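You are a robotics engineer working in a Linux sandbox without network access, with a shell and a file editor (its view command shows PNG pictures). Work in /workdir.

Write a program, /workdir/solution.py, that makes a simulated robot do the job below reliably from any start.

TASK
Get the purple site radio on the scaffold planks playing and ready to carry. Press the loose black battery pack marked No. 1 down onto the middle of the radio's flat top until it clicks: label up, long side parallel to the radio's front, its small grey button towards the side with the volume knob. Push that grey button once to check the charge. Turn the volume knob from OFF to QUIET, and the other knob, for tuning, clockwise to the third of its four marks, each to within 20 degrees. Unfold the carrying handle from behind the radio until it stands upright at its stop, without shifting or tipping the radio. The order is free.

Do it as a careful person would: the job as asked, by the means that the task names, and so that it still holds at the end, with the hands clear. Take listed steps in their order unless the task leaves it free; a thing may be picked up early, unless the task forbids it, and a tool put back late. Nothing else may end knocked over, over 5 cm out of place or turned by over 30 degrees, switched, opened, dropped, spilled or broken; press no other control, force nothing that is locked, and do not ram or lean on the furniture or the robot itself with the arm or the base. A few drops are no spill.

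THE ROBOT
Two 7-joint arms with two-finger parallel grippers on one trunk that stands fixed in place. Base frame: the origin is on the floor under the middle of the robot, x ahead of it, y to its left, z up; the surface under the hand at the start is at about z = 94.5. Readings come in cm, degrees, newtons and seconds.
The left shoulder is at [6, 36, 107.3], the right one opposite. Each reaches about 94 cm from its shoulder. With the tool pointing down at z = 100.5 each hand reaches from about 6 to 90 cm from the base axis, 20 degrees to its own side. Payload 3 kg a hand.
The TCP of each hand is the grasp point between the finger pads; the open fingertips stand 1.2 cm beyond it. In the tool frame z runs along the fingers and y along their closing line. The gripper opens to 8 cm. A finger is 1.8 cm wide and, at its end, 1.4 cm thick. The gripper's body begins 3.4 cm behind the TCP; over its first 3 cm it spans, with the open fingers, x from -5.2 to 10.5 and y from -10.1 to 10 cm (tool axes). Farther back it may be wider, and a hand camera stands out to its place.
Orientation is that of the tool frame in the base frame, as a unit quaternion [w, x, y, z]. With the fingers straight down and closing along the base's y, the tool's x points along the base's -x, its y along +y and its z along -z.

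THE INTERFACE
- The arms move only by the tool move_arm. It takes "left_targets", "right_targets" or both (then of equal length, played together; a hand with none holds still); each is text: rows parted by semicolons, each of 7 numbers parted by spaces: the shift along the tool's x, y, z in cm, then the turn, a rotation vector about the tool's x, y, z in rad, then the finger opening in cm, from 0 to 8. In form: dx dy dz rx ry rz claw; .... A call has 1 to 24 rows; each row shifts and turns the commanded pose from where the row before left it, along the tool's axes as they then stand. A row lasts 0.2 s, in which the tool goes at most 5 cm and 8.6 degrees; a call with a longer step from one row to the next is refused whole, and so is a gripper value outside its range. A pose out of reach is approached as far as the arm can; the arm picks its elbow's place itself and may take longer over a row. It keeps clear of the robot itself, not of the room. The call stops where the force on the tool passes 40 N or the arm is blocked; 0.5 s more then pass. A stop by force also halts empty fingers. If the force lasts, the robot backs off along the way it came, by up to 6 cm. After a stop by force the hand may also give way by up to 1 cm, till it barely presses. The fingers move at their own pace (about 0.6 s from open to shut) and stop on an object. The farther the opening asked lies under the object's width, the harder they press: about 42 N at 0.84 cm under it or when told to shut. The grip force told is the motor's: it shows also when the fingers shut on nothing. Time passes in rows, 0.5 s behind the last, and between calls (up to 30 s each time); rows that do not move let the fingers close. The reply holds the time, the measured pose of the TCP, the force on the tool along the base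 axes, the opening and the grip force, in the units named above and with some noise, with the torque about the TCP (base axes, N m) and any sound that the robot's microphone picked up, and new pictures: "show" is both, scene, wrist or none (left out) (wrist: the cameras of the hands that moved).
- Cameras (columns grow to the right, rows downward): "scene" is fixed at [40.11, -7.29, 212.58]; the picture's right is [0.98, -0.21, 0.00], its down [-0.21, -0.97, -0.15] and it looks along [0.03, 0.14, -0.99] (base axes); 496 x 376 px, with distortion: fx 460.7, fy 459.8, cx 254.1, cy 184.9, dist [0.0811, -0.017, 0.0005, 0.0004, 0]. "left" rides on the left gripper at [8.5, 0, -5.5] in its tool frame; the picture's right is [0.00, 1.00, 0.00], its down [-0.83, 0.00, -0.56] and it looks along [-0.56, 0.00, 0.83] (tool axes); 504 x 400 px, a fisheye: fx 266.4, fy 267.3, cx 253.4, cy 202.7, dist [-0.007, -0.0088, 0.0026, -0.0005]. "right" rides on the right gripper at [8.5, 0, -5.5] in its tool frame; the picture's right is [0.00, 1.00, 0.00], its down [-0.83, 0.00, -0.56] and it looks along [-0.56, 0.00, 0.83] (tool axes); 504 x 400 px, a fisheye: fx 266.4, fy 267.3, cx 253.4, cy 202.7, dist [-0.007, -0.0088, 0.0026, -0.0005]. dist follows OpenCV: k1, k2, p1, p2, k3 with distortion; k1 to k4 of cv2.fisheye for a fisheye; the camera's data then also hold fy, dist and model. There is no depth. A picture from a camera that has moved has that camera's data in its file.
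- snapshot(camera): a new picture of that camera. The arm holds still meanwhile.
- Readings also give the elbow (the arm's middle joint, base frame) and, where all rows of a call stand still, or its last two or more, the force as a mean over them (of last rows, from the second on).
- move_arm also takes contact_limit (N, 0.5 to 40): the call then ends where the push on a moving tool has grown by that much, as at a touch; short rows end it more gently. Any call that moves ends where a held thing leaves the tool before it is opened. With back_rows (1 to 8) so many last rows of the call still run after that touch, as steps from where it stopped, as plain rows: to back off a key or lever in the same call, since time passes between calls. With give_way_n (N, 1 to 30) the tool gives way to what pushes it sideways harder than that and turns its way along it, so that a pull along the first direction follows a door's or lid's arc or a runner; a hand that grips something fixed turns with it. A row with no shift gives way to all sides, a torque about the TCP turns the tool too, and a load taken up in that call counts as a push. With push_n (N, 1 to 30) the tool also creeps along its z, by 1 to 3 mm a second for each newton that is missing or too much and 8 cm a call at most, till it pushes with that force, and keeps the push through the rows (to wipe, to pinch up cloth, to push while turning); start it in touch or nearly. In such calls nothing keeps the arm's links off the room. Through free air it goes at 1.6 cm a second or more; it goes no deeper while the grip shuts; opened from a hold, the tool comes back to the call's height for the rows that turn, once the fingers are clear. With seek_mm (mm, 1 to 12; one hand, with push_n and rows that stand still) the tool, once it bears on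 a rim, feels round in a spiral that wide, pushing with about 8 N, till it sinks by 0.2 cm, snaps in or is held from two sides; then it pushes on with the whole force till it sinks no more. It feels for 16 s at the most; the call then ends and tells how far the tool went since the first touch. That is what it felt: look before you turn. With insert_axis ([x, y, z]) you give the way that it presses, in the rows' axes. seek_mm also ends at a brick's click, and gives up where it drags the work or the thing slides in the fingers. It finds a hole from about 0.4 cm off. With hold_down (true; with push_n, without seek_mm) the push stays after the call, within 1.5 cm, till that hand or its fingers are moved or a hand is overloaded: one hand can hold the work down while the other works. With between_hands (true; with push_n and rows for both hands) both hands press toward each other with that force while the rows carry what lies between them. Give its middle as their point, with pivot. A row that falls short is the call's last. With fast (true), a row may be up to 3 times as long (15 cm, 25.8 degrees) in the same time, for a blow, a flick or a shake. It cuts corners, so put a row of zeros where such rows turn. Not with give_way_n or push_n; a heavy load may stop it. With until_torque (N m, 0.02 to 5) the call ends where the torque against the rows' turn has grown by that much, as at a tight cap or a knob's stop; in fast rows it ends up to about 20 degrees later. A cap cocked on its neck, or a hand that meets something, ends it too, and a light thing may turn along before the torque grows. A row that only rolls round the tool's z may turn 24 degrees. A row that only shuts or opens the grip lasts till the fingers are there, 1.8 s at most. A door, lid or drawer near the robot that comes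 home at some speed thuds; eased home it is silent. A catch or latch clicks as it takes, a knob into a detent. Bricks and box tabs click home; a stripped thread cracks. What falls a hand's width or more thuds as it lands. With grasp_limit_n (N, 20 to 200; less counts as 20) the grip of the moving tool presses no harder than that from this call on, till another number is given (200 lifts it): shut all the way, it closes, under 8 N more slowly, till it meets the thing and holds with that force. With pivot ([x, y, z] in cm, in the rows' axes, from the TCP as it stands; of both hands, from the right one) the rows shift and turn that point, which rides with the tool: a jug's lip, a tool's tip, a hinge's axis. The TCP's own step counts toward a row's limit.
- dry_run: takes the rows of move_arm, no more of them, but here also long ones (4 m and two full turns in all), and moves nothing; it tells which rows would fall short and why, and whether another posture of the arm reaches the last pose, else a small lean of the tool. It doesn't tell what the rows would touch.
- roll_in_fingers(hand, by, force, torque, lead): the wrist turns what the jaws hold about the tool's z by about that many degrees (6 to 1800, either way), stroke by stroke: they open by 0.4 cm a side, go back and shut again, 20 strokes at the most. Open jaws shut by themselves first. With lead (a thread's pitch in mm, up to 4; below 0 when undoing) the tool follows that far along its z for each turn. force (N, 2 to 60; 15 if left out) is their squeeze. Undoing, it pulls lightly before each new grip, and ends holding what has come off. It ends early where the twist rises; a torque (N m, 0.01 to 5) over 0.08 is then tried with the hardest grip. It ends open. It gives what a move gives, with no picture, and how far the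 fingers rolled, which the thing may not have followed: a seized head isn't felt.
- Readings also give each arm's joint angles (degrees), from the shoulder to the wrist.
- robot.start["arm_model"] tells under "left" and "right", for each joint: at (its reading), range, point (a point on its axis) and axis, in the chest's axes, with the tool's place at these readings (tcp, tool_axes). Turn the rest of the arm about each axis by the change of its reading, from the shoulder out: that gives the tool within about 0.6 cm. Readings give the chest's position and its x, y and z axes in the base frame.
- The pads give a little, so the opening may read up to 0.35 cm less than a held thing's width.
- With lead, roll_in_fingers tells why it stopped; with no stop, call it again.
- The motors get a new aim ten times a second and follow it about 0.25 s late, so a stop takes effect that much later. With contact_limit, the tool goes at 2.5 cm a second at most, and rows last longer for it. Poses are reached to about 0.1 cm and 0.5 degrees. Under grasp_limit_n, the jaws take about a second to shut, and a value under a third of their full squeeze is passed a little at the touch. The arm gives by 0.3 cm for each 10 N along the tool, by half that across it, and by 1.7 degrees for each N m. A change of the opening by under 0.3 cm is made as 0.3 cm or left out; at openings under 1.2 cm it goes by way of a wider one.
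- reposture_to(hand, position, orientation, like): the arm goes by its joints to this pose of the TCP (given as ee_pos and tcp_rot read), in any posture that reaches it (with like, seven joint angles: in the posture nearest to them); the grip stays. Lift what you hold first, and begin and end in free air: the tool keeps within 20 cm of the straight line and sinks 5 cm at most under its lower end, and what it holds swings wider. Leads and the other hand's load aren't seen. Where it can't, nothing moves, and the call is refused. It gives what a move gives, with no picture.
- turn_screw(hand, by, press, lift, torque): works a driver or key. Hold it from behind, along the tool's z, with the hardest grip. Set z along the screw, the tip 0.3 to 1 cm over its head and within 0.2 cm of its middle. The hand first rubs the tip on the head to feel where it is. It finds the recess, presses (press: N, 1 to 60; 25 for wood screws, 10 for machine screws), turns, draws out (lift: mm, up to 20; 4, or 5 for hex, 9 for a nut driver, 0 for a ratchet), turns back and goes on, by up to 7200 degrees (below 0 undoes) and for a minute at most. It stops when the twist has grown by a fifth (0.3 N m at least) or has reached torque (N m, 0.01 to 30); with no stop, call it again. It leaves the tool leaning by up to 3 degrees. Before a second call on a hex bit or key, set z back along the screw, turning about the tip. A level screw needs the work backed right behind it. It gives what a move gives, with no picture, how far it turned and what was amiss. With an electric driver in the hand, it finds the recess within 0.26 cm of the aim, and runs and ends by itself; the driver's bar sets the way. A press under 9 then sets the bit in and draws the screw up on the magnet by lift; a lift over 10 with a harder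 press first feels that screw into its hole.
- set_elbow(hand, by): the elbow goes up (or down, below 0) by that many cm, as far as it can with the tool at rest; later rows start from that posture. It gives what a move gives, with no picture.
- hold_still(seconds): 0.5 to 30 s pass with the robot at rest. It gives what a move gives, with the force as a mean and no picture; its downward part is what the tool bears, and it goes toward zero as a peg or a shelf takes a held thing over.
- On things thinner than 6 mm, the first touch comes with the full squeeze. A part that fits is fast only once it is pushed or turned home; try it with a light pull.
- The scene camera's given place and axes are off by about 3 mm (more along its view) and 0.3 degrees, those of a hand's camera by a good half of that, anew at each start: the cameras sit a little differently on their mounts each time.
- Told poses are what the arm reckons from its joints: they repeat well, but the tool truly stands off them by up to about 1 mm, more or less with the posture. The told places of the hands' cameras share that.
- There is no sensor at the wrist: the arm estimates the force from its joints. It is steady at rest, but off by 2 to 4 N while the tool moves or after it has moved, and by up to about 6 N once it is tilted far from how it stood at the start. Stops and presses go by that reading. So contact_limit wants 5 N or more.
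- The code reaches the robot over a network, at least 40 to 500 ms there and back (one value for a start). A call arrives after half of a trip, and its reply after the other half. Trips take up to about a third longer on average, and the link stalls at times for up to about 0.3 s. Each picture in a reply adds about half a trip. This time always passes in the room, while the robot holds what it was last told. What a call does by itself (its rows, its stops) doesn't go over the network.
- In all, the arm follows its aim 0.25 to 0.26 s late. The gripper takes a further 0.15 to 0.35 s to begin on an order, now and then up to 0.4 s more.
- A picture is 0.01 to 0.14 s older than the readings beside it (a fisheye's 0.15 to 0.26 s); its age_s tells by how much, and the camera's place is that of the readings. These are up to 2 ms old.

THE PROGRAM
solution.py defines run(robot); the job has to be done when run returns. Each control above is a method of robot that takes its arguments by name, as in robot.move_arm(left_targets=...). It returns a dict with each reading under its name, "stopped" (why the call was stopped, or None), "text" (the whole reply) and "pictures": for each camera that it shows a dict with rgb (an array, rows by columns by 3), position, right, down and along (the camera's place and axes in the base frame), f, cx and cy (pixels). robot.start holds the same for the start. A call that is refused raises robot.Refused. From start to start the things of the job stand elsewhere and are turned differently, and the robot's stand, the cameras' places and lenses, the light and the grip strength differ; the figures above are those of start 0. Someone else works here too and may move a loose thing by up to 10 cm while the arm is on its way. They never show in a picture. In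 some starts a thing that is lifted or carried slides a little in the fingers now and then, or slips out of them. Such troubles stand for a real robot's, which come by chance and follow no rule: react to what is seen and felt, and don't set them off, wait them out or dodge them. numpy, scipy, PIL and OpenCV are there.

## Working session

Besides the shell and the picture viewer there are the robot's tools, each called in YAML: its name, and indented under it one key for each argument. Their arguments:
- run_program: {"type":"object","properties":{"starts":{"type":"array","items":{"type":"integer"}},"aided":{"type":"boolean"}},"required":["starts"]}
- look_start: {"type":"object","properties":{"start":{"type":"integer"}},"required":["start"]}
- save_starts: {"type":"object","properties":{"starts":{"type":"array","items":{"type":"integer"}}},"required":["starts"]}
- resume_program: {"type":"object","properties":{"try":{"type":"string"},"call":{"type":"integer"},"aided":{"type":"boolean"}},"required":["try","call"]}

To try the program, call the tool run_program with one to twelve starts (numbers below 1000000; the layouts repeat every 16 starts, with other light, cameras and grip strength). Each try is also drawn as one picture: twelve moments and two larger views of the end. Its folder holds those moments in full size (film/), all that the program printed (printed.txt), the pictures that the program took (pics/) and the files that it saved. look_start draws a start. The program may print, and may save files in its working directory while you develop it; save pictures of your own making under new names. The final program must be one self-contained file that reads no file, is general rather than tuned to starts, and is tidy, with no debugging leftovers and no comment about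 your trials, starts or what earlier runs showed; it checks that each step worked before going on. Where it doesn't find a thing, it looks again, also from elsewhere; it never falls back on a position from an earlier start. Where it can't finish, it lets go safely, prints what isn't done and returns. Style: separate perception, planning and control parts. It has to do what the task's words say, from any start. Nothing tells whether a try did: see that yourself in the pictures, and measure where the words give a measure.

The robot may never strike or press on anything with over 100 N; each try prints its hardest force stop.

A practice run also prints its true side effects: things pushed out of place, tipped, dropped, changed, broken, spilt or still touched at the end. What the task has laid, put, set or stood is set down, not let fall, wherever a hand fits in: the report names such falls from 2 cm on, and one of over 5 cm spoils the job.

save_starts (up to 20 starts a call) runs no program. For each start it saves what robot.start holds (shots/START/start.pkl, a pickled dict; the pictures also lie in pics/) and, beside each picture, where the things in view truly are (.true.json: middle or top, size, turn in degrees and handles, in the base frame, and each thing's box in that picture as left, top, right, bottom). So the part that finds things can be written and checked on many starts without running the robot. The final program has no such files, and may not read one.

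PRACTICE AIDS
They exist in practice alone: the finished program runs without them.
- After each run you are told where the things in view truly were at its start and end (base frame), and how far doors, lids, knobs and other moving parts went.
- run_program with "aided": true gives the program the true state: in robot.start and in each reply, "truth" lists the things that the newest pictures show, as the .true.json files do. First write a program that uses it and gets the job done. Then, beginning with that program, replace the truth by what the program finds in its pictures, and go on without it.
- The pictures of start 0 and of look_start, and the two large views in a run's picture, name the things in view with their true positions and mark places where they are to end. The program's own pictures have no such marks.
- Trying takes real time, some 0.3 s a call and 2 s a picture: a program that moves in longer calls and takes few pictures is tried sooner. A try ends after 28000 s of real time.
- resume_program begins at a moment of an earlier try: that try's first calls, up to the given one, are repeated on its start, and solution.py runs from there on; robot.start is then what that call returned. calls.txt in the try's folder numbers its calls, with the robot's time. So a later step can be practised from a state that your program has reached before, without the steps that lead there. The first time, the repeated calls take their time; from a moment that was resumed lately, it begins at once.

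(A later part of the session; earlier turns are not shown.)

run_program:
  starts: [1031,1032,1033,1034,1035,1036,1037,1038,1039,1040,1041,1042]

```text
start 1031: the program ran to its end; ended at 368 s after 192 calls; force stops 0; side effects: none; picture: runs/049_start1031/film.png
truly, at the start (base frame, cm): site radio middle [56.6, 13.4, 108.3], turned -90.0 degrees; battery gauge button middle [46.0, -8.0, 100.7], slid to -0.0 (shut 0.0, open 0.3); radio volume knob middle [48.5, 18.4, 108.0], turned to 0.0 degrees (shut 0.0, open 180.0); radio tuning knob middle [48.5, 8.4, 108.0], turned to 0.0 degrees (shut 0.0, open 210.0); radio carrying handle middle [76.2, 13.4, 118.8], turned to -0.0 degrees (shut 0.0, open 90.0)
truly, at the end (base frame, cm): site radio middle [56.3, 13.4, 108.3], turned -90.0 degrees; battery gauge button middle [54.8, 15.4, 126.9], slid to -0.0 (shut 0.0, open 0.3); radio volume knob middle [48.1, 18.4, 107.8], turned to 90.0 degrees (shut 0.0, open 180.0); radio tuning knob middle [48.2, 8.4, 107.8], turned to 139.6 degrees (shut 0.0, open 210.0); radio carrying handle middle [63.3, 13.5, 131.1], turned to 90.0 degrees (shut 0.0, open 90.0); screw gun bit middle [28.2, 42.8, 98.2], turned to -0.2 degrees (shut 0.0, open 360.0)
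truly, parts that move: battery gauge button slides from 0 (shut) to 3 (open) mm: -0 at the start, -0 to 2.5 on the way, -0 at the end; radio volume knob turns from 0 (shut) to 180 (open) degrees: 0 at the start, 0 to 90.1 on the way, 90 at the end; radio tuning knob turns from 0 (shut) to 210 (open) degrees: 0 at the start, 0 to 139.6 on the way, 139.6 at the end; radio carrying handle turns from 0 (shut) to 90 (open) degrees: -0 at the start, -0 to 90 on the way, 90 at the end; screw gun bit turns from 0 (shut) to 360 (open) degrees: -0.2 at the start, -0.2 to -0.2 on the way, -0.2 at the end; laser pendulum switch turns from 0 (shut) to 60 (open) degrees: -0 at the start, -0 to -0 on the way, -0 at the end; screw gun trigger slides from 0 (shut) to 8 (open) mm: -0 at the start, -0 to -0 on the way, -0 at the end; bit case lid turns from 0 (shut) to 120 (open) degrees: -0 at the start, -0 to -0 on the way, -0 at the end

start 1032: the program ran to its end; ended at 309 s after 179 calls; force stops 0; side effects: none; picture: runs/049_start1032/film.png
truly, at the start (base frame, cm): site radio middle [46.9, -3.8, 108.3], turned -88.0 degrees; battery gauge button middle [46.0, -28.0, 100.7], slid to -0.0 (shut 0.0, open 0.3); radio volume knob middle [38.6, 0.9, 108.0], turned to 0.0 degrees (shut 0.0, open 180.0); radio tuning knob middle [39.0, -9.0, 108.0], turned to 0.0 degrees (shut 0.0, open 210.0); radio carrying handle middle [66.5, -3.1, 118.8], turned to -0.0 degrees (shut 0.0, open 90.0)
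truly, at the end (base frame, cm): site radio middle [46.6, -3.7, 108.3], turned -88.0 degrees; battery gauge button middle [45.1, -1.8, 126.9], slid to -0.0 (shut 0.0, open 0.3); radio volume knob middle [38.3, 0.9, 107.8], turned to 90.0 degrees (shut 0.0, open 180.0); radio tuning knob middle [38.7, -9.1, 107.8], turned to 140.0 degrees (shut 0.0, open 210.0); radio carrying handle middle [53.6, -3.5, 131.1], turned to 90.0 degrees (shut 0.0, open 90.0); battery pack middle [37.2, 46.7, 98.1], turned -155.0 degrees
truly, parts that move: battery gauge button slides from 0 (shut) to 3 (open) mm: -0 at the start, -0 to 2.6 on the way, -0 at the end; radio volume knob turns from 0 (shut) to 180 (open) degrees: 0 at the start, 0 to 90.1 on the way, 90 at the end; radio tuning knob turns from 0 (shut) to 210 (open) degrees: 0 at the start, 0 to 140 on the way, 140 at the end; radio carrying handle turns from 0 (shut) to 90 (open) degrees: -0 at the start, -0 to 90 on the way, 90 at the end; laser pendulum switch turns from 0 (shut) to 60 (open) degrees: -0 at the start, -0 to -0 on the way, -0 at the end; screw gun bit turns from 0 (shut) to 360 (open) degrees: -0.2 at the start, -0.2 to -0.2 on the way, -0.2 at the end; screw gun trigger slides from 0 (shut) to 8 (open) mm: -0 at the start, -0 to -0 on the way, -0 at the end; bit case lid turns from 0 (shut) to 120 (open) degrees: -0 at the start, -0 to -0 on the way, -0 at the end

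start 1033: the program ran to its end; ended at 304 s after 175 calls; force stops 0; side effects: none; picture: runs/049_start1033/film.png
truly, at the start (base frame, cm): site radio middle [52.7, 11.0, 108.3], turned -90.0 degrees; battery gauge button middle [51.0, -13.0, 100.7], slid to -0.0 (shut 0.0, open 0.3); radio volume knob middle [44.6, 16.0, 108.0], turned to 0.0 degrees (shut 0.0, open 180.0); radio tuning knob middle [44.6, 6.0, 108.0], turned to 0.0 degrees (shut 0.0, open 210.0); radio carrying handle middle [72.3, 11.0, 118.8], turned to -0.0 degrees (shut 0.0, open 90.0)
truly, at the end (base frame, cm): site radio middle [52.5, 11.0, 108.3], turned -90.0 degrees; battery gauge button middle [51.0, 13.0, 126.9], slid to -0.0 (shut 0.0, open 0.3); radio volume knob middle [44.3, 16.0, 107.8], turned to 90.0 degrees (shut 0.0, open 180.0); radio tuning knob middle [44.3, 6.0, 107.8], turned to 139.8 degrees (shut 0.0, open 210.0); radio carrying handle middle [59.4, 11.0, 131.1], turned to 90.0 degrees (shut 0.0, open 90.0); screw gun bit middle [33.2, 37.8, 98.2], turned to -0.2 degrees (shut 0.0, open 360.0); battery pack middle [51.1, 11.0, 123.6], turned -90.0 degrees
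truly, parts that move: battery gauge button slides from 0 (shut) to 3 (open) mm: -0 at the start, -0 to 1.7 on the way, -0 at the end; radio volume knob turns from 0 (shut) to 180 (open) degrees: 0 at the start, 0 to 90.1 on the way, 90 at the end; radio tuning knob turns from 0 (shut) to 210 (open) degrees: 0 at the start, 0 to 140 on the way, 139.8 at the end; radio carrying handle turns from 0 (shut) to 90 (open) degrees: -0 at the start, -0 to 90 on the way, 90 at the end; screw gun bit turns from 0 (shut) to 360 (open) degrees: -0.2 at the start, -0.2 to -0.2 on the way, -0.2 at the end; laser pendulum switch turns from 0 (shut) to 60 (open) degrees: -0 at the start, -0 to -0 on the way, -0 at the end; screw gun trigger slides from 0 (shut) to 8 (open) mm: -0 at the start, -0 to -0 on the way, -0 at the end; bit case lid turns from 0 (shut) to 120 (open) degrees: -0 at the start, -0 to -0 on the way, -0 at the end

start 1034: the program ran to its end; ended at 345 s after 193 calls; force stops 0; side effects: none; picture: runs/049_start1034/film.png
truly, at the start (base frame, cm): site radio middle [51.6, 17.1, 108.3], turned -92.0 degrees; battery gauge button middle [46.0, -3.0, 100.7], slid to -0.0 (shut 0.0, open 0.3); radio volume knob middle [43.6, 22.4, 108.0], turned to 0.0 degrees (shut 0.0, open 180.0); radio tuning knob middle [43.3, 12.4, 108.0], turned to 0.0 degrees (shut 0.0, open 210.0); radio carrying handle middle [71.2, 16.6, 118.8], turned to -0.0 degrees (shut 0.0, open 90.0)
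truly, at the end (base frame, cm): site radio middle [51.2, 17.2, 108.3], turned -91.0 degrees; battery gauge button middle [49.8, 19.2, 126.9], slid to -0.0 (shut 0.0, open 0.3); radio volume knob middle [43.1, 22.3, 107.8], turned to 90.0 degrees (shut 0.0, open 180.0); radio tuning knob middle [43.0, 12.3, 107.8], turned to 139.8 degrees (shut 0.0, open 210.0); radio carrying handle middle [58.2, 17.1, 131.1], turned to 90.0 degrees (shut 0.0, open 90.0); battery pack middle [49.8, 17.2, 123.6], turned -91.0 degrees; screw gun bit middle [28.2, 47.8, 98.2], turned to -0.2 degrees (shut 0.0, open 360.0); steel straightedge middle [26.8, -50.0, 96.2], turned 0.0 degrees
truly, parts that move: battery gauge button slides from 0 (shut) to 3 (open) mm: -0 at the start, -0 to 2 on the way, -0 at the end; radio volume knob turns from 0 (shut) to 180 (open) degrees: 0 at the start, 0 to 90.1 on the way, 90 at the end; radio tuning knob turns from 0 (shut) to 210 (open) degrees: 0 at the start, 0 to 139.8 on the way, 139.8 at the end; radio carrying handle turns from 0 (shut) to 90 (open) degrees: -0 at the start, -0 to 90 on the way, 90 at the end; screw gun bit turns from 0 (shut) to 360 (open) degrees: -0.2 at the start, -0.2 to -0.2 on the way, -0.2 at the end; laser pendulum switch turns from 0 (shut) to 60 (open) degrees: -0 at the start, -0 to -0 on the way, -0 at the end; screw gun trigger slides from 0 (shut) to 8 (open) mm: -0 at the start, -0 to -0 on the way, -0 at the end; bit case lid turns from 0 (shut) to 120 (open) degrees: -0 at the start, -0 to -0 on the way, -0 at the end

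start 1035: the program ran to its end; ended at 397 s after 221 calls; force stops 1, the hardest at 40 N; side effects: none; picture: runs/049_start1035/film.png
truly, at the start (base frame, cm): site radio middle [56.6, 12.5, 108.3], turned -90.0 degrees; battery gauge button middle [46.0, -18.0, 100.7], slid to -0.0 (shut 0.0, open 0.3); radio volume knob middle [48.5, 17.5, 108.0], turned to 0.0 degrees (shut 0.0, open 180.0); radio tuning knob middle [48.5, 7.5, 108.0], turned to 0.0 degrees (shut 0.0, open 210.0); radio carrying handle middle [76.2, 12.5, 118.8], turned to -0.0 degrees (shut 0.0, open 90.0)
truly, at the end (base frame, cm): site radio middle [56.5, 12.8, 108.3], turned -90.0 degrees; battery gauge button middle [55.0, 14.8, 126.9], slid to -0.0 (shut 0.0, open 0.3); radio volume knob middle [48.3, 17.7, 107.8], turned to 90.0 degrees (shut 0.0, open 180.0); radio tuning knob middle [48.4, 7.7, 107.8], turned to 139.8 degrees (shut 0.0, open 210.0); radio carrying handle middle [63.5, 12.8, 131.1], turned to 90.0 degrees (shut 0.0, open 90.0); screw gun bit middle [28.2, 32.8, 98.2], turned to -0.2 degrees (shut 0.0, open 360.0); screw gun trigger middle [39.4, 43.6, 98.1], slid to -0.0 (shut 0.0, open 0.8)
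truly, parts that move: battery gauge button slides from 0 (shut) to 3 (open) mm: -0 at the start, -0 to 2 on the way, -0 at the end; radio volume knob turns from 0 (shut) to 180 (open) degrees: 0 at the start, 0 to 90.1 on the way, 90 at the end; radio tuning knob turns from 0 (shut) to 210 (open) degrees: 0 at the start, 0 to 139.8 on the way, 139.8 at the end; radio carrying handle turns from 0 (shut) to 90 (open) degrees: -0 at the start, -0 to 90 on the way, 90 at the end; screw gun bit turns from 0 (shut) to 360 (open) degrees: -0.2 at the start, -0.2 to -0.2 on the way, -0.2 at the end; screw gun trigger slides from 0 (shut) to 8 (open) mm: -0 at the start, -0 to -0 on the way, -0 at the end; laser pendulum switch turns from 0 (shut) to 60 (open) degrees: -0 at the start, -0 to -0 on the way, -0 at the end; screw gun direction switch turns from 0 (shut) to 60 (open) degrees: 0 at the start, 0 to 0 on the way, 0 at the end

start 1036: the program ran to its end; ended at 314 s after 179 calls; force stops 0; side effects: none; picture: runs/049_start1036/film.png
truly, at the start (base frame, cm): site radio middle [53.0, 11.0, 108.3], turned -90.0 degrees; radio volume knob middle [44.9, 16.0, 108.0], turned to 0.0 degrees (shut 0.0, open 180.0); radio tuning knob middle [44.9, 6.0, 108.0], turned to 0.0 degrees (shut 0.0, open 210.0); radio carrying handle middle [72.6, 11.0, 118.8], turned to -0.0 degrees (shut 0.0, open 90.0)
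truly, at the end (base frame, cm): site radio middle [52.7, 11.0, 108.3], turned -90.0 degrees; battery gauge button middle [51.3, 13.0, 126.9], slid to -0.0 (shut 0.0, open 0.3); radio volume knob middle [44.5, 16.0, 107.8], turned to 90.1 degrees (shut 0.0, open 180.0); radio tuning knob middle [44.6, 6.0, 107.8], turned to 140.0 degrees (shut 0.0, open 210.0); radio carrying handle middle [59.7, 11.1, 131.1], turned to 90.0 degrees (shut 0.0, open 90.0); screw gun bit middle [28.2, 37.8, 98.2], turned to -0.2 degrees (shut 0.0, open 360.0); battery pack middle [51.3, 11.0, 123.6], turned -90.0 degrees
truly, parts that move: radio volume knob turns from 0 (shut) to 180 (open) degrees: 0 at the start, 0 to 90.3 on the way, 90.1 at the end; radio tuning knob turns from 0 (shut) to 210 (open) degrees: 0 at the start, 0 to 140 on the way, 140 at the end; radio carrying handle turns from 0 (shut) to 90 (open) degrees: -0 at the start, -0 to 90 on the way, 90 at the end; screw gun bit turns from 0 (shut) to 360 (open) degrees: -0.2 at the start, -0.2 to -0.2 on the way, -0.2 at the end; battery gauge button slides from 0 (shut) to 3 (open) mm: -0 at the start, -0 to 2.5 on the way, -0 at the end; laser pendulum switch turns from 0 (shut) to 60 (open) degrees: -0 at the start, -0 to -0 on the way, -0 at the end; screw gun trigger slides from 0 (shut) to 8 (open) mm: -0 at the start, -0 to -0 on the way, -0 at the end; bit case lid turns from 0 (shut) to 120 (open) degrees: -0 at the start, -0 to -0 on the way, -0 at the end

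start 1037: the program ran to its end; ended at 368 s after 207 calls; force stops 0; side effects: none; picture: runs/049_start1037/film.png
truly, at the start (base frame, cm): site radio middle [61.6, 15.5, 108.3], turned -90.0 degrees; battery gauge button middle [51.0, -3.0, 100.7], slid to -0.0 (shut 0.0, open 0.3); radio volume knob middle [53.5, 20.5, 108.0], turned to 0.0 degrees (shut 0.0, open 180.0); radio tuning knob middle [53.5, 10.5, 108.0], turned to 0.0 degrees (shut 0.0, open 210.0); radio carrying handle middle [81.2, 15.5, 118.8], turned to -0.0 degrees (shut 0.0, open 90.0)
truly, at the end (base frame, cm): site radio middle [61.3, 15.5, 108.3], turned -90.0 degrees; battery gauge button middle [59.9, 17.5, 126.9], slid to -0.0 (shut 0.0, open 0.3); radio volume knob middle [53.2, 20.5, 107.8], turned to 90.0 degrees (shut 0.0, open 180.0); radio tuning knob middle [53.2, 10.5, 107.8], turned to 139.8 degrees (shut 0.0, open 210.0); radio carrying handle middle [68.3, 15.5, 131.1], turned to 90.0 degrees (shut 0.0, open 90.0); screw gun bit middle [33.2, 47.8, 98.2], turned to -0.2 degrees (shut 0.0, open 360.0)
truly, parts that move: battery gauge button slides from 0 (shut) to 3 (open) mm: -0 at the start, -0 to 2.2 on the way, -0 at the end; radio volume knob turns from 0 (shut) to 180 (open) degrees: 0 at the start, 0 to 90 on the way, 90 at the end; radio tuning knob turns from 0 (shut) to 210 (open) degrees: 0 at the start, 0 to 140 on the way, 139.8 at the end; radio carrying handle turns from 0 (shut) to 90 (open) degrees: -0 at the start, -0 to 90 on the way, 90 at the end; screw gun bit turns from 0 (shut) to 360 (open) degrees: -0.2 at the start, -0.2 to -0.2 on the way, -0.2 at the end; laser pendulum switch turns from 0 (shut) to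 60 (open) degrees: -0 at the start, -0 to -0 on the way, -0 at the end; screw gun trigger slides from 0 (shut) to 8 (open) mm: -0 at the start, -0 to -0 on the way, -0 at the end; bit case lid turns from 0 (shut) to 120 (open) degrees: -0 at the start, -0 to -0 on the way, -0 at the end

start 1038: the program ran to its end; ended at 468 s after 247 calls; force stops 0; side effects: none; picture: runs/049_start1038/film.png
truly, at the start (base frame, cm): site radio middle [56.6, 9.0, 108.3], turned -90.0 degrees; battery gauge button middle [46.0, -18.0, 100.7], slid to -0.0 (shut 0.0, open 0.3); radio volume knob middle [48.5, 14.0, 108.0], turned to 0.0 degrees (shut 0.0, open 180.0); radio tuning knob middle [48.5, 4.0, 108.0], turned to 0.0 degrees (shut 0.0, open 210.0); radio carrying handle middle [76.2, 9.0, 118.8], turned to -0.0 degrees (shut 0.0, open 90.0)
truly, at the end (base frame, cm): site radio middle [56.3, 9.0, 108.3], turned -90.0 degrees; battery gauge button middle [54.9, 11.0, 126.9], slid to -0.0 (shut 0.0, open 0.3); radio volume knob middle [48.2, 14.0, 107.8], turned to 90.1 degrees (shut 0.0, open 180.0); radio tuning knob middle [48.2, 4.0, 107.8], turned to 139.9 degrees (shut 0.0, open 210.0); radio carrying handle middle [63.3, 9.1, 131.1], turned to 90.0 degrees (shut 0.0, open 90.0); screw gun bit middle [28.2, 32.8, 98.2], turned to -0.2 degrees (shut 0.0, open 360.0); screw gun trigger middle [39.4, 43.6, 98.1], slid to -0.0 (shut 0.0, open 0.8)
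truly, parts that move: battery gauge button slides from 0 (shut) to 3 (open) mm: -0 at the start, -0 to 2.4 on the way, -0 at the end; radio volume knob turns from 0 (shut) to 180 (open) degrees: 0 at the start, 0 to 90.5 on the way, 90.1 at the end; radio tuning knob turns from 0 (shut) to 210 (open) degrees: 0 at the start, 0 to 139.9 on the way, 139.9 at the end; radio carrying handle turns from 0 (shut) to 90 (open) degrees: -0 at the start, -0 to 90 on the way, 90 at the end; screw gun bit turns from 0 (shut) to 360 (open) degrees: -0.2 at the start, -0.2 to -0.2 on the way, -0.2 at the end; screw gun trigger slides from 0 (shut) to 8 (open) mm: -0 at the start, -0 to -0 on the way, -0 at the end; laser pendulum switch turns from 0 (shut) to 60 (open) degrees: -0 at the start, -0 to -0 on the way, -0 at the end; screw gun direction switch turns from 0 (shut) to 60 (open) degrees: 0 at the start, 0 to 0 on the way, 0 at the end

start 1039: the program ran to its end; ended at 353 s after 167 calls; force stops 0; side effects: none; picture: runs/049_start1039/film.png
truly, at the start (base frame, cm): site radio middle [56.6, 9.0, 108.3], turned -90.0 degrees; battery gauge button middle [46.0, -18.0, 100.7], slid to -0.0 (shut 0.0, open 0.3); radio volume knob middle [48.5, 14.0, 108.0], turned to 0.0 degrees (shut 0.0, open 180.0); radio tuning knob middle [48.5, 4.0, 108.0], turned to 0.0 degrees (shut 0.0, open 210.0); radio carrying handle middle [76.2, 9.0, 118.8], turned to -0.0 degrees (shut 0.0, open 90.0)
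truly, at the end (base frame, cm): site radio middle [56.3, 9.0, 108.3], turned -90.0 degrees; battery gauge button middle [54.9, 11.0, 126.9], slid to -0.0 (shut 0.0, open 0.3); radio volume knob middle [48.2, 14.0, 107.8], turned to 90.0 degrees (shut 0.0, open 180.0); radio tuning knob middle [48.2, 4.0, 107.8], turned to 139.9 degrees (shut 0.0, open 210.0); radio carrying handle middle [63.3, 9.0, 131.1], turned to 90.0 degrees (shut 0.0, open 90.0); screw gun bit middle [28.2, 32.8, 98.2], turned to -0.2 degrees (shut 0.0, open 360.0); screw gun trigger middle [39.4, 43.6, 98.1], slid to -0.0 (shut 0.0, open 0.8)
truly, parts that move: battery gauge button slides from 0 (shut) to 3 (open) mm: -0 at the start, -0 to 1.8 on the way, -0 at the end; radio volume knob turns from 0 (shut) to 180 (open) degrees: 0 at the start, 0 to 90 on the way, 90 at the end; radio tuning knob turns from 0 (shut) to 210 (open) degrees: 0 at the start, 0 to 139.9 on the way, 139.9 at the end; radio carrying handle turns from 0 (shut) to 90 (open) degrees: -0 at the start, -0 to 90 on the way, 90 at the end; screw gun bit turns from 0 (shut) to 360 (open) degrees: -0.2 at the start, -0.2 to -0.2 on the way, -0.2 at the end; screw gun trigger slides from 0 (shut) to 8 (open) mm: -0 at the start, -0 to -0 on the way, -0 at the end; laser pendulum switch turns from 0 (shut) to 60 (open) degrees: -0 at the start, -0 to -0 on the way, -0 at the end; bit case lid turns from 0 (shut) to 120 (open) degrees: -0 at the start, -0 to -0 on the way, -0 at the end

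start 1040: the program ran to its end; ended at 590 s after 304 calls; force stops 2, the hardest at 40 N; side effects: none; picture: runs/049_start1040/film.png
truly, at the start (base frame, cm): site radio middle [54.3, 11.0, 108.3], turned -90.0 degrees; radio volume knob middle [46.2, 16.0, 108.0], turned to 0.0 degrees (shut 0.0, open 180.0); radio tuning knob middle [46.2, 6.0, 108.0], turned to 0.0 degrees (shut 0.0, open 210.0); radio carrying handle middle [73.9, 11.0, 118.8], turned to -0.0 degrees (shut 0.0, open 90.0)
truly, at the end (base frame, cm): site radio middle [54.1, 11.0, 108.3], turned -90.0 degrees; battery gauge button middle [52.6, 13.0, 126.9], slid to -0.0 (shut 0.0, open 0.3); radio volume knob middle [46.0, 16.0, 107.8], turned to 90.1 degrees (shut 0.0, open 180.0); radio tuning knob middle [46.0, 6.0, 107.8], turned to 139.6 degrees (shut 0.0, open 210.0); radio carrying handle middle [61.1, 11.0, 131.1], turned to 90.0 degrees (shut 0.0, open 90.0); screw gun bit middle [33.2, 37.8, 98.2], turned to -0.2 degrees (shut 0.0, open 360.0)
truly, parts that move: radio volume knob turns from 0 (shut) to 180 (open) degrees: 0 at the start, 0 to 90.4 on the way, 90.1 at the end; radio tuning knob turns from 0 (shut) to 210 (open) degrees: 0 at the start, 0 to 139.6 on the way, 139.6 at the end; radio carrying handle turns from 0 (shut) to 90 (open) degrees: -0 at the start, -0 to 90 on the way, 90 at the end; screw gun bit turns from 0 (shut) to 360 (open) degrees: -0.2 at the start, -0.2 to -0.2 on the way, -0.2 at the end; battery gauge button slides from 0 (shut) to 3 (open) mm: -0 at the start, -0 to 1.8 on the way, -0 at the end; laser pendulum switch turns from 0 (shut) to 60 (open) degrees: -0 at the start, -0 to -0 on the way, -0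 at the end; screw gun trigger slides from 0 (shut) to 8 (open) mm: -0 at the start, -0 to -0 on the way, -0 at the end; bit case lid turns from 0 (shut) to 120 (open) degrees: -0 at the start, -0 to -0 on the way, -0 at the end

start 1041: the program ran to its end; ended at 324 s after 177 calls; force stops 0; side effects: none; picture: runs/049_start1041/film.png
truly, at the start (base frame, cm): site radio middle [52.5, 16.0, 108.3], turned -90.0 degrees; battery gauge button middle [46.0, -8.0, 100.7], slid to -0.0 (shut 0.0, open 0.3); radio volume knob middle [44.4, 21.0, 108.0], turned to 0.0 degrees (shut 0.0, open 180.0); radio tuning knob middle [44.4, 11.0, 108.0], turned to 0.0 degrees (shut 0.0, open 210.0); radio carrying handle middle [72.1, 16.0, 118.8], turned to -0.0 degrees (shut 0.0, open 90.0)
truly, at the end (base frame, cm): site radio middle [52.1, 16.1, 108.3], turned -89.0 degrees; battery gauge button middle [50.7, 18.0, 126.9], slid to -0.0 (shut 0.0, open 0.3); radio volume knob middle [43.9, 21.0, 107.8], turned to 90.1 degrees (shut 0.0, open 180.0); radio tuning knob middle [44.1, 11.0, 107.8], turned to 139.7 degrees (shut 0.0, open 210.0); radio carrying handle middle [59.1, 16.1, 131.1], turned to 90.0 degrees (shut 0.0, open 90.0); battery pack middle [50.7, 16.0, 123.6], turned -90.0 degrees; screw gun bit middle [28.2, 42.8, 98.2], turned to -0.2 degrees (shut 0.0, open 360.0)
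truly, parts that move: battery gauge button slides from 0 (shut) to 3 (open) mm: -0 at the start, -0 to 1.7 on the way, -0 at the end; radio volume knob turns from 0 (shut) to 180 (open) degrees: 0 at the start, 0 to 90.6 on the way, 90.1 at the end; radio tuning knob turns from 0 (shut) to 210 (open) degrees: 0 at the start, 0 to 139.7 on the way, 139.7 at the end; radio carrying handle turns from 0 (shut) to 90 (open) degrees: -0 at the start, -0 to 90 on the way, 90 at the end; screw gun bit turns from 0 (shut) to 360 (open) degrees: -0.2 at the start, -0.2 to -0.2 on the way, -0.2 at the end; laser pendulum switch turns from 0 (shut) to 60 (open) degrees: -0 at the start, -0 to -0 on the way, -0 at the end; screw gun trigger slides from 0 (shut) to 8 (open) mm: -0 at the start, -0 to -0 on the way, -0 at the end; bit case lid turns from 0 (shut) to 120 (open) degrees: -0 at the start, -0 to -0 on the way, -0 at the end

start 1042: the program ran to its end; ended at 408 s after 240 calls; force stops 0; side effects: none; picture: runs/049_start1042/film.png
truly, at the start (base frame, cm): site radio middle [52.5, 16.0, 108.3], turned -90.0 degrees; battery gauge button middle [46.0, -8.0, 100.7], slid to -0.0 (shut 0.0, open 0.3); radio volume knob middle [44.4, 21.0, 108.0], turned to 0.0 degrees (shut 0.0, open 180.0); radio tuning knob middle [44.4, 11.0, 108.0], turned to 0.0 degrees (shut 0.0, open 210.0); radio carrying handle middle [72.1, 16.0, 118.8], turned to -0.0 degrees (shut 0.0, open 90.0)
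truly, at the end (base frame, cm): site radio middle [52.3, 16.0, 108.3], turned -90.0 degrees; battery gauge button middle [50.8, 18.0, 126.9], slid to -0.0 (shut 0.0, open 0.3); radio volume knob middle [44.2, 21.0, 107.8], turned to 90.0 degrees (shut 0.0, open 180.0); radio tuning knob middle [44.2, 11.0, 107.8], turned to 140.2 degrees (shut 0.0, open 210.0); radio carrying handle middle [59.3, 16.0, 131.1], turned to 90.0 degrees (shut 0.0, open 90.0); battery pack middle [50.9, 16.0, 123.6], turned -90.0 degrees; screw gun bit middle [28.2, 42.8, 98.2], turned to -0.2 degrees (shut 0.0, open 360.0)
truly, parts that move: battery gauge button slides from 0 (shut) to 3 (open) mm: -0 at the start, -0 to 1.9 on the way, -0 at the end; radio volume knob turns from 0 (shut) to 180 (open) degrees: 0 at the start, 0 to 90.1 on the way, 90 at the end; radio tuning knob turns from 0 (shut) to 210 (open) degrees: 0 at the start, 0 to 140.2 on the way, 140.2 at the end; radio carrying handle turns from 0 (shut) to 90 (open) degrees: -0 at the start, -0 to 90 on the way, 90 at the end; screw gun bit turns from 0 (shut) to 360 (open) degrees: -0.2 at the start, -0.2 to -0.2 on the way, -0.2 at the end; laser pendulum switch turns from 0 (shut) to 60 (open) degrees: -0 at the start, -0 to -0 on the way, -0 at the end; screw gun trigger slides from 0 (shut) to 8 (open) mm: -0 at the start, -0 to -0 on the way, -0 at the end; bit case lid turns from 0 (shut) to 120 (open) degrees: -0 at the start, -0 to -0 on the way, -0 at the end
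```

```bash
cd /workdir/runs; for d in 049_*; do echo "$d printed: [$(cat $d/printed.txt)] pics: $(ls $d/pics/*.png | wc -l) scene: $(ls $d/pics/*scene.png | wc -l)"; done; cmp 049_start1031/solution.py ../solution.py && echo same; ls 049_start1040 049_start1040/film; ls 049_start1040/pics/*.png | xargs -n1 basename | tr '\n' ' '; cat ../dev/pm.py; head -5 049_start1040/calls.txt; grep -v 'move_arm$\|hold_still$\|snapshot$' 049_start1040/calls.txt | head
```

```text
049_start1031 printed: [] pics: 33 scene: 7
049_start1032 printed: [] pics: 31 scene: 7
049_start1033 printed: [] pics: 31 scene: 7
049_start1034 printed: [] pics: 33 scene: 7
049_start1035 printed: [] pics: 39 scene: 9
049_start1036 printed: [] pics: 31 scene: 7
049_start1037 printed: [] pics: 34 scene: 7
049_start1038 printed: [] pics: 45 scene: 11
049_start1039 printed: [] pics: 30 scene: 7
049_start1040 printed: [] pics: 55 scene: 13
049_start1041 printed: [] pics: 31 scene: 7
049_start1042 printed: [] pics: 41 scene: 9
same
049_start1040:
calls.txt
film
film.png
pics
printed.txt
solution.py

049_start1040/film:
00_0s.png
01_28s.png
02_66s.png
03_94s.png
04_135s.png
05_184s.png
06_239s.png
07_313s.png
08_406s.png
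09_463s.png
10_525s.png
11_590s.png
000_left.png 000_right.png 000_scene.png 007_scene.png 011_left.png 015_left.png 020_scene.png 024_right.png 028_right.png 034_right.png 048_right.png 054_right.png 068_right.png 081_scene.png 084_left.png 088_left.png 093_scene.png 096_right.png 100_right.png 106_right.png 120_scene.png 123_left.png 127_left.png 131_scene.png 134_right.png 138_right.png 144_right.png 155_right.png 173_scene.png 176_left.png 179_left.png 184_scene.png 187_right.png 190_right.png 196_right.png 216_scene.png 219_left.png 223_left.png 242_left.png 246_scene.png 249_left.png 252_left.png 255_left.png 262_left.png 266_scene.png 269_left.png 272_left.png 281_right.png 292_right.png 304_right.png 310_scene.png 313_left.png 316_left.png 320_left.png 340_left.png import sys,glob,os
from cam import *
out,sc,cols=sys.argv[1],float(sys.argv[2]),int(sys.argv[3]); ims=[]
for a in sys.argv[4:]:
    run,idx=a.split(':')
    fs=sorted(glob.glob(f'/workdir/runs/{run}/pics/*.png'))
    if idx!='all': fs=[f for i in idx.split(',') for f in fs if os.path.basename(f).startswith(i)]
    for f in fs:
        im=gam(cv2.imread(f)[...,::-1],0.75); im=np.ascontiguousarray(cv2.resize(im,(504,400)))
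        cv2.putText(im,os.path.basename(f)[:-4],(5,28),0,1,(255,255,0),2); ims.append(im)
save(out,cv2.resize(tile(ims,cols),None,fx=sc,fy=sc,interpolation=cv2.INTER_CUBIC if sc>1 else cv2.INTER_AREA))
1 2.4 s move_arm
2 4.3 s reposture_to
3 7.2 s move_arm
4 8.4 s reposture_to
5 9.7 s hold_still
2 4.3 s reposture_to
4 8.4 s reposture_to
14 26.1 s reposture_to
61 124.5 s reposture_to
71 142.3 s reposture_to
94 183.9 s reposture_to
104 201.5 s reposture_to
151 294.9 s reposture_to
180 353.2 s reposture_to
208 404.5 s reposture_to
```

View /workdir/runs/049_start1040/film.png

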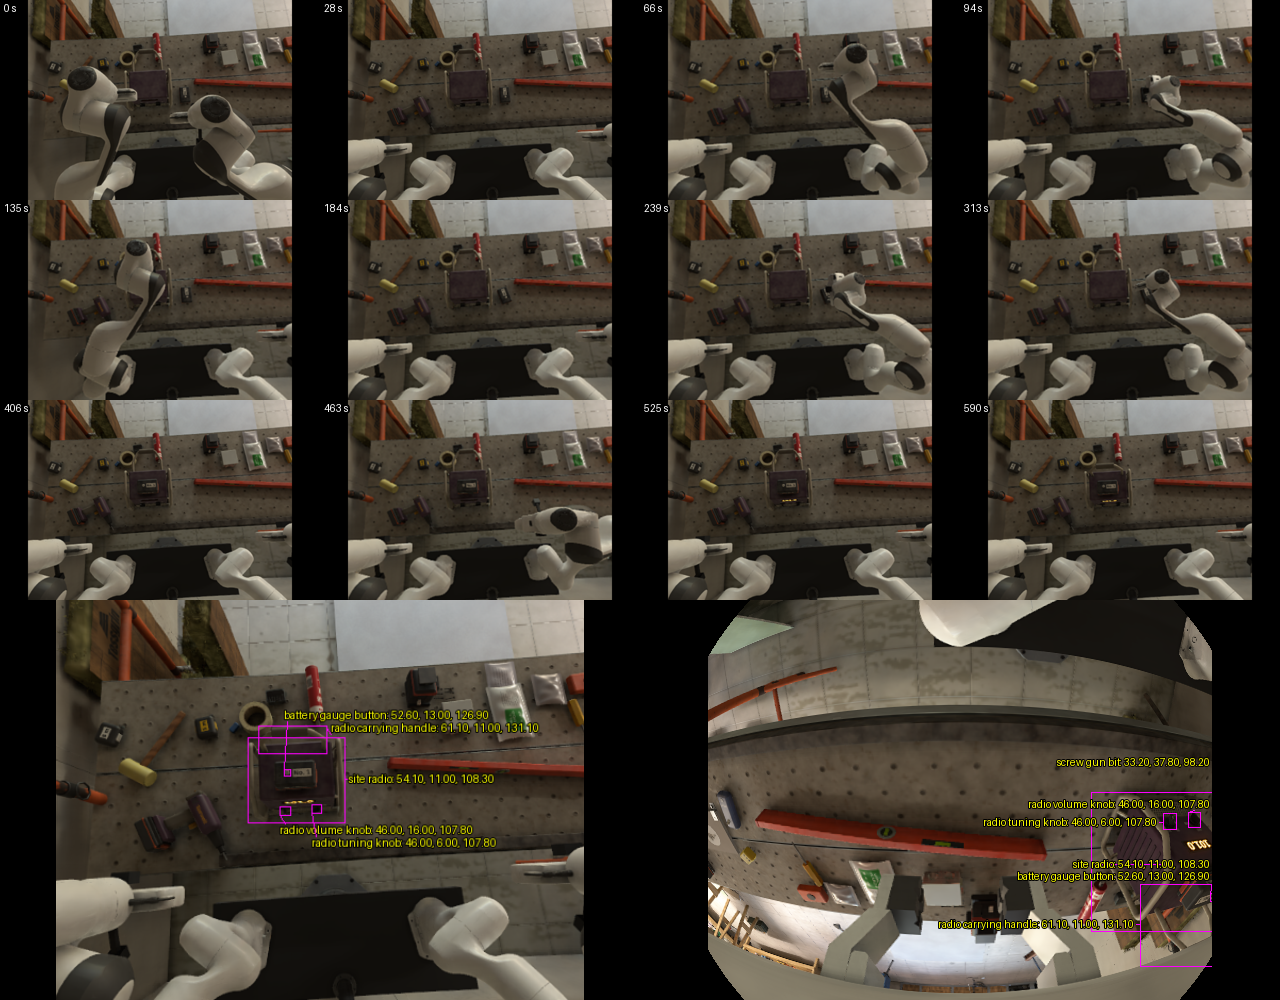

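```bash
cd /workdir/dev; for s in 1035 1038 1042; do echo $s; ls ../runs/049_start$s/pics/*.png | xargs -n1 basename | sed 's/.png//' | tr '\n' ' '; echo; done; python pm.py /workdir/dev/v1040.png 0.62 4 049_start1040:034,068,081,106,120,144,155,173,196,216,242,262; ls v1040.png
```

```text
1035
000_left 000_right 000_scene 006_scene 009_left 013_left 018_scene 022_right 025_right 032_right 047_scene 050_left 054_left 059_scene 063_right 067_right 073_right 084_right 097_right 122_scene 125_left 129_left 151_left 156_scene 159_left 162_left 166_left 172_left 177_scene 180_left 183_left 193_right 204_right 215_right 220_scene 223_left 226_left 230_left 251_left 
1038
000_left 000_right 000_scene 007_scene 011_left 015_left 020_scene 024_right 028_right 034_right 051_scene 055_left 059_left 064_scene 068_right 072_right 078_right 092_scene 095_left 099_left 104_scene 107_right 111_right 117_right 129_right 151_scene 154_left 158_left 179_left 183_scene 186_left 189_left 192_left 201_left 206_scene 209_left 212_left 221_right 232_right 243_right 249_scene 252_left 255_left 259_left 282_left 
1042
000_left 000_right 000_scene 006_scene 009_left 013_left 018_scene 022_right 025_right 032_right 044_right 051_right 063_right 070_right 082_right 106_scene 109_left 113_left 134_scene 137_left 140_left 145_scene 148_left 153_left 170_left 175_scene 178_left 181_left 184_left 191_left 195_scene 198_left 201_left 210_right 221_right 233_right 239_scene 242_left 245_left 249_left 270_left 
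v1040.png
```

View /workdir/dev/v1040.png

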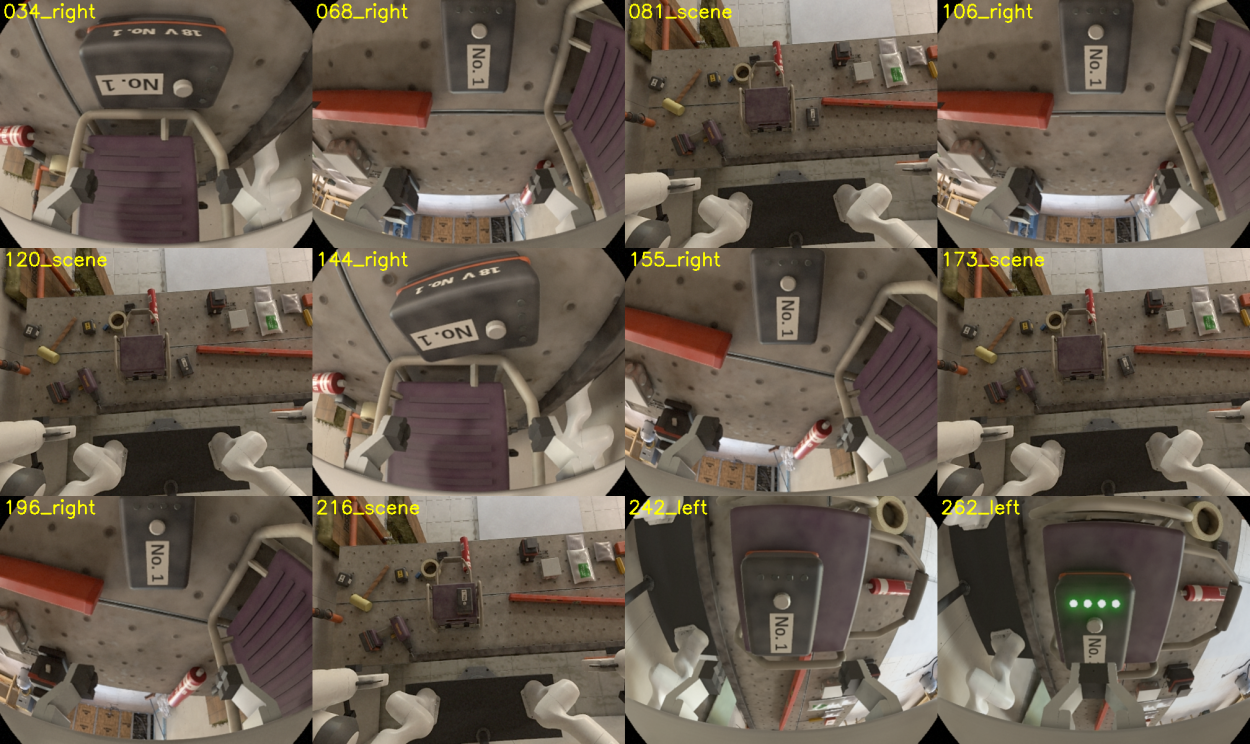

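```bash
cd /workdir/dev; python pm.py /workdir/dev/v3.png 0.62 4 049_start1035:032,047,097,172 049_start1038:051,092,151,201 049_start1042:106,134,153,191; ls ../runs/047_start1025/pics/*.png | xargs -n1 basename | sed 's/.png//' | tr '\n' ' '; echo; grep -n 'snap' ../runs/047_start1025/log.txt | cut -c1-50 | sed -n 8,13p; for s in 1035 1038 1040; do echo $s; awk '/snapshot/{printf "%s(%s) ", $1, $2}' ../runs/049_start$s/calls.txt; echo; done
```

```text
000_left 000_right 000_scene 006_scene 009_left 013_left 019_scene 023_right 027_right 033_right 047_right 053_right 067_right 082_scene 085_left 089_left 094_scene 097_right 101_right 107_right 129_scene 132_left 136_left 156_left 161_scene 164_left 167_left 171_left 177_left 182_scene 185_left 188_left 197_right 210_right 221_right 226_scene 229_left 232_left 236_left 259_left 
40:#36 snap 7 right see_pack 
46:#41 snap 8 right see_pack 
57:#51 snap 9 right see_pack 
72:#63 snap 10 scene search_pictures 
75:#66 snap 11 left survey_radio 
79:#69 snap 12 left survey_radio 
1035
5(7.8) 8(12.6) 11(17.4) 15(23.8) 18(29.0) 21(33.9) 26(40.9) 38(62.7) 41(67.6) 44(72.5) 48(79.0) 51(85.4) 54(90.4) 59(100.2) 68(117.1) 78(139.9) 99(178.5) 102(183.8) 106(187.3) 125(220.7) 129(227.4) 132(232.4) 135(237.3) 138(239.9) 144(251.4) 148(258.0) 151(264.2) 154(269.9) 162(288.4) 172(305.0) 182(324.2) 187(336.1) 190(341.1) 193(345.9) 197(353.3) 216(383.4) 
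1038
6(9.6) 9(14.8) 12(20.2) 16(27.0) 19(32.7) 22(38.0) 27(45.8) 40(67.7) 43(73.1) 46(78.5) 50(85.3) 53(91.8) 56(97.2) 61(105.0) 72(124.9) 75(130.2) 78(135.4) 82(142.2) 85(149.0) 88(154.4) 93(164.7) 103(187.5) 122(227.9) 125(233.7) 129(237.9) 147(273.4) 151(280.5) 154(285.7) 157(291.0) 160(294.0) 168(307.4) 172(314.5) 175(320.3) 178(325.6) 186(345.4) 196(364.5) 206(385.8) 211(398.4) 214(403.7) 217(409.0) 221(417.0) 242(452.4) 
1040
6(10.0) 9(15.4) 12(20.8) 16(27.6) 19(33.5) 22(38.9) 27(49.2) 37(72.5) 42(83.6) 52(106.7) 63(126.1) 66(131.5) 69(136.8) 73(143.8) 76(150.7) 79(156.1) 84(163.8) 96(185.5) 99(190.9) 102(196.2) 106(203.1) 109(210.0) 112(215.4) 117(225.8) 127(249.1) 143(278.7) 146(284.1) 149(289.4) 153(296.4) 156(302.4) 159(307.8) 164(315.8) 182(354.8) 185(360.7) 189(364.9) 206(399.0) 210(406.1) 213(411.5) 216(416.8) 219(419.9) 225(431.7) 229(438.9) 232(444.8) 235(450.1) 243(470.1) 253(488.4) 265(511.8) 270(524.6) 273(530.0) 276(535.3) 280(543.5) 299(576.6) 
```

View /workdir/dev/v3.png

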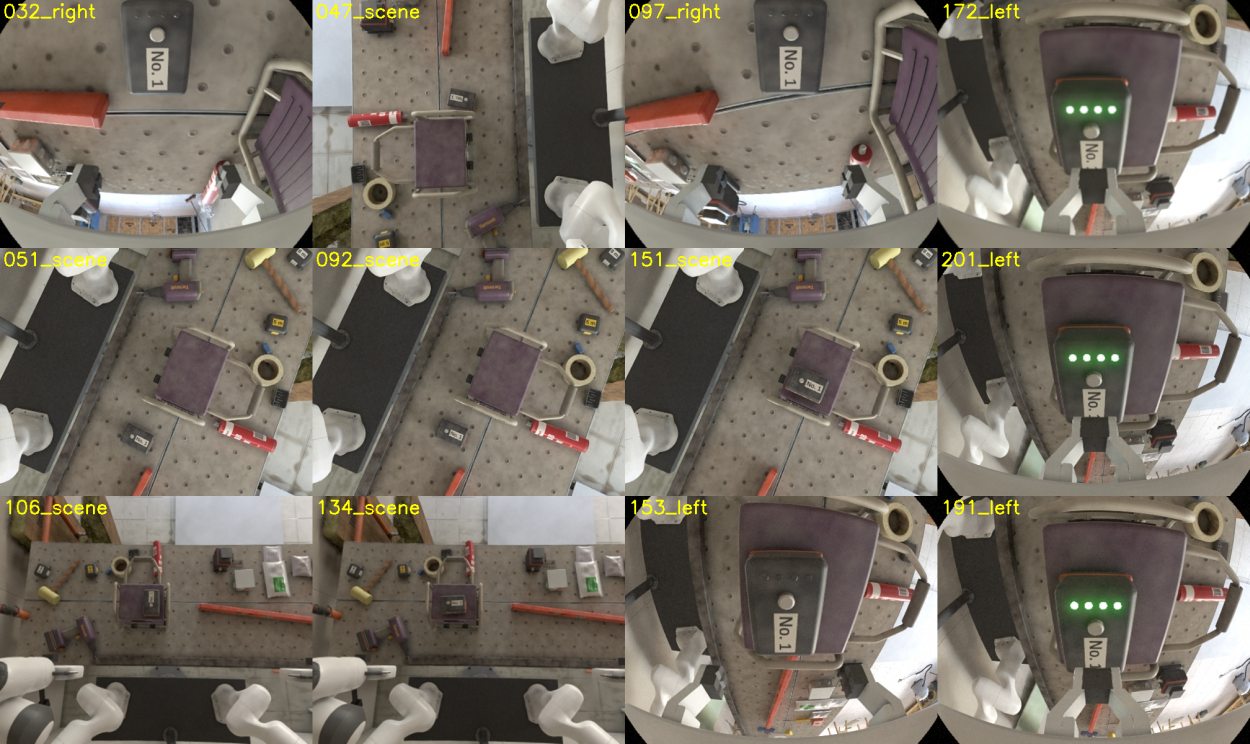

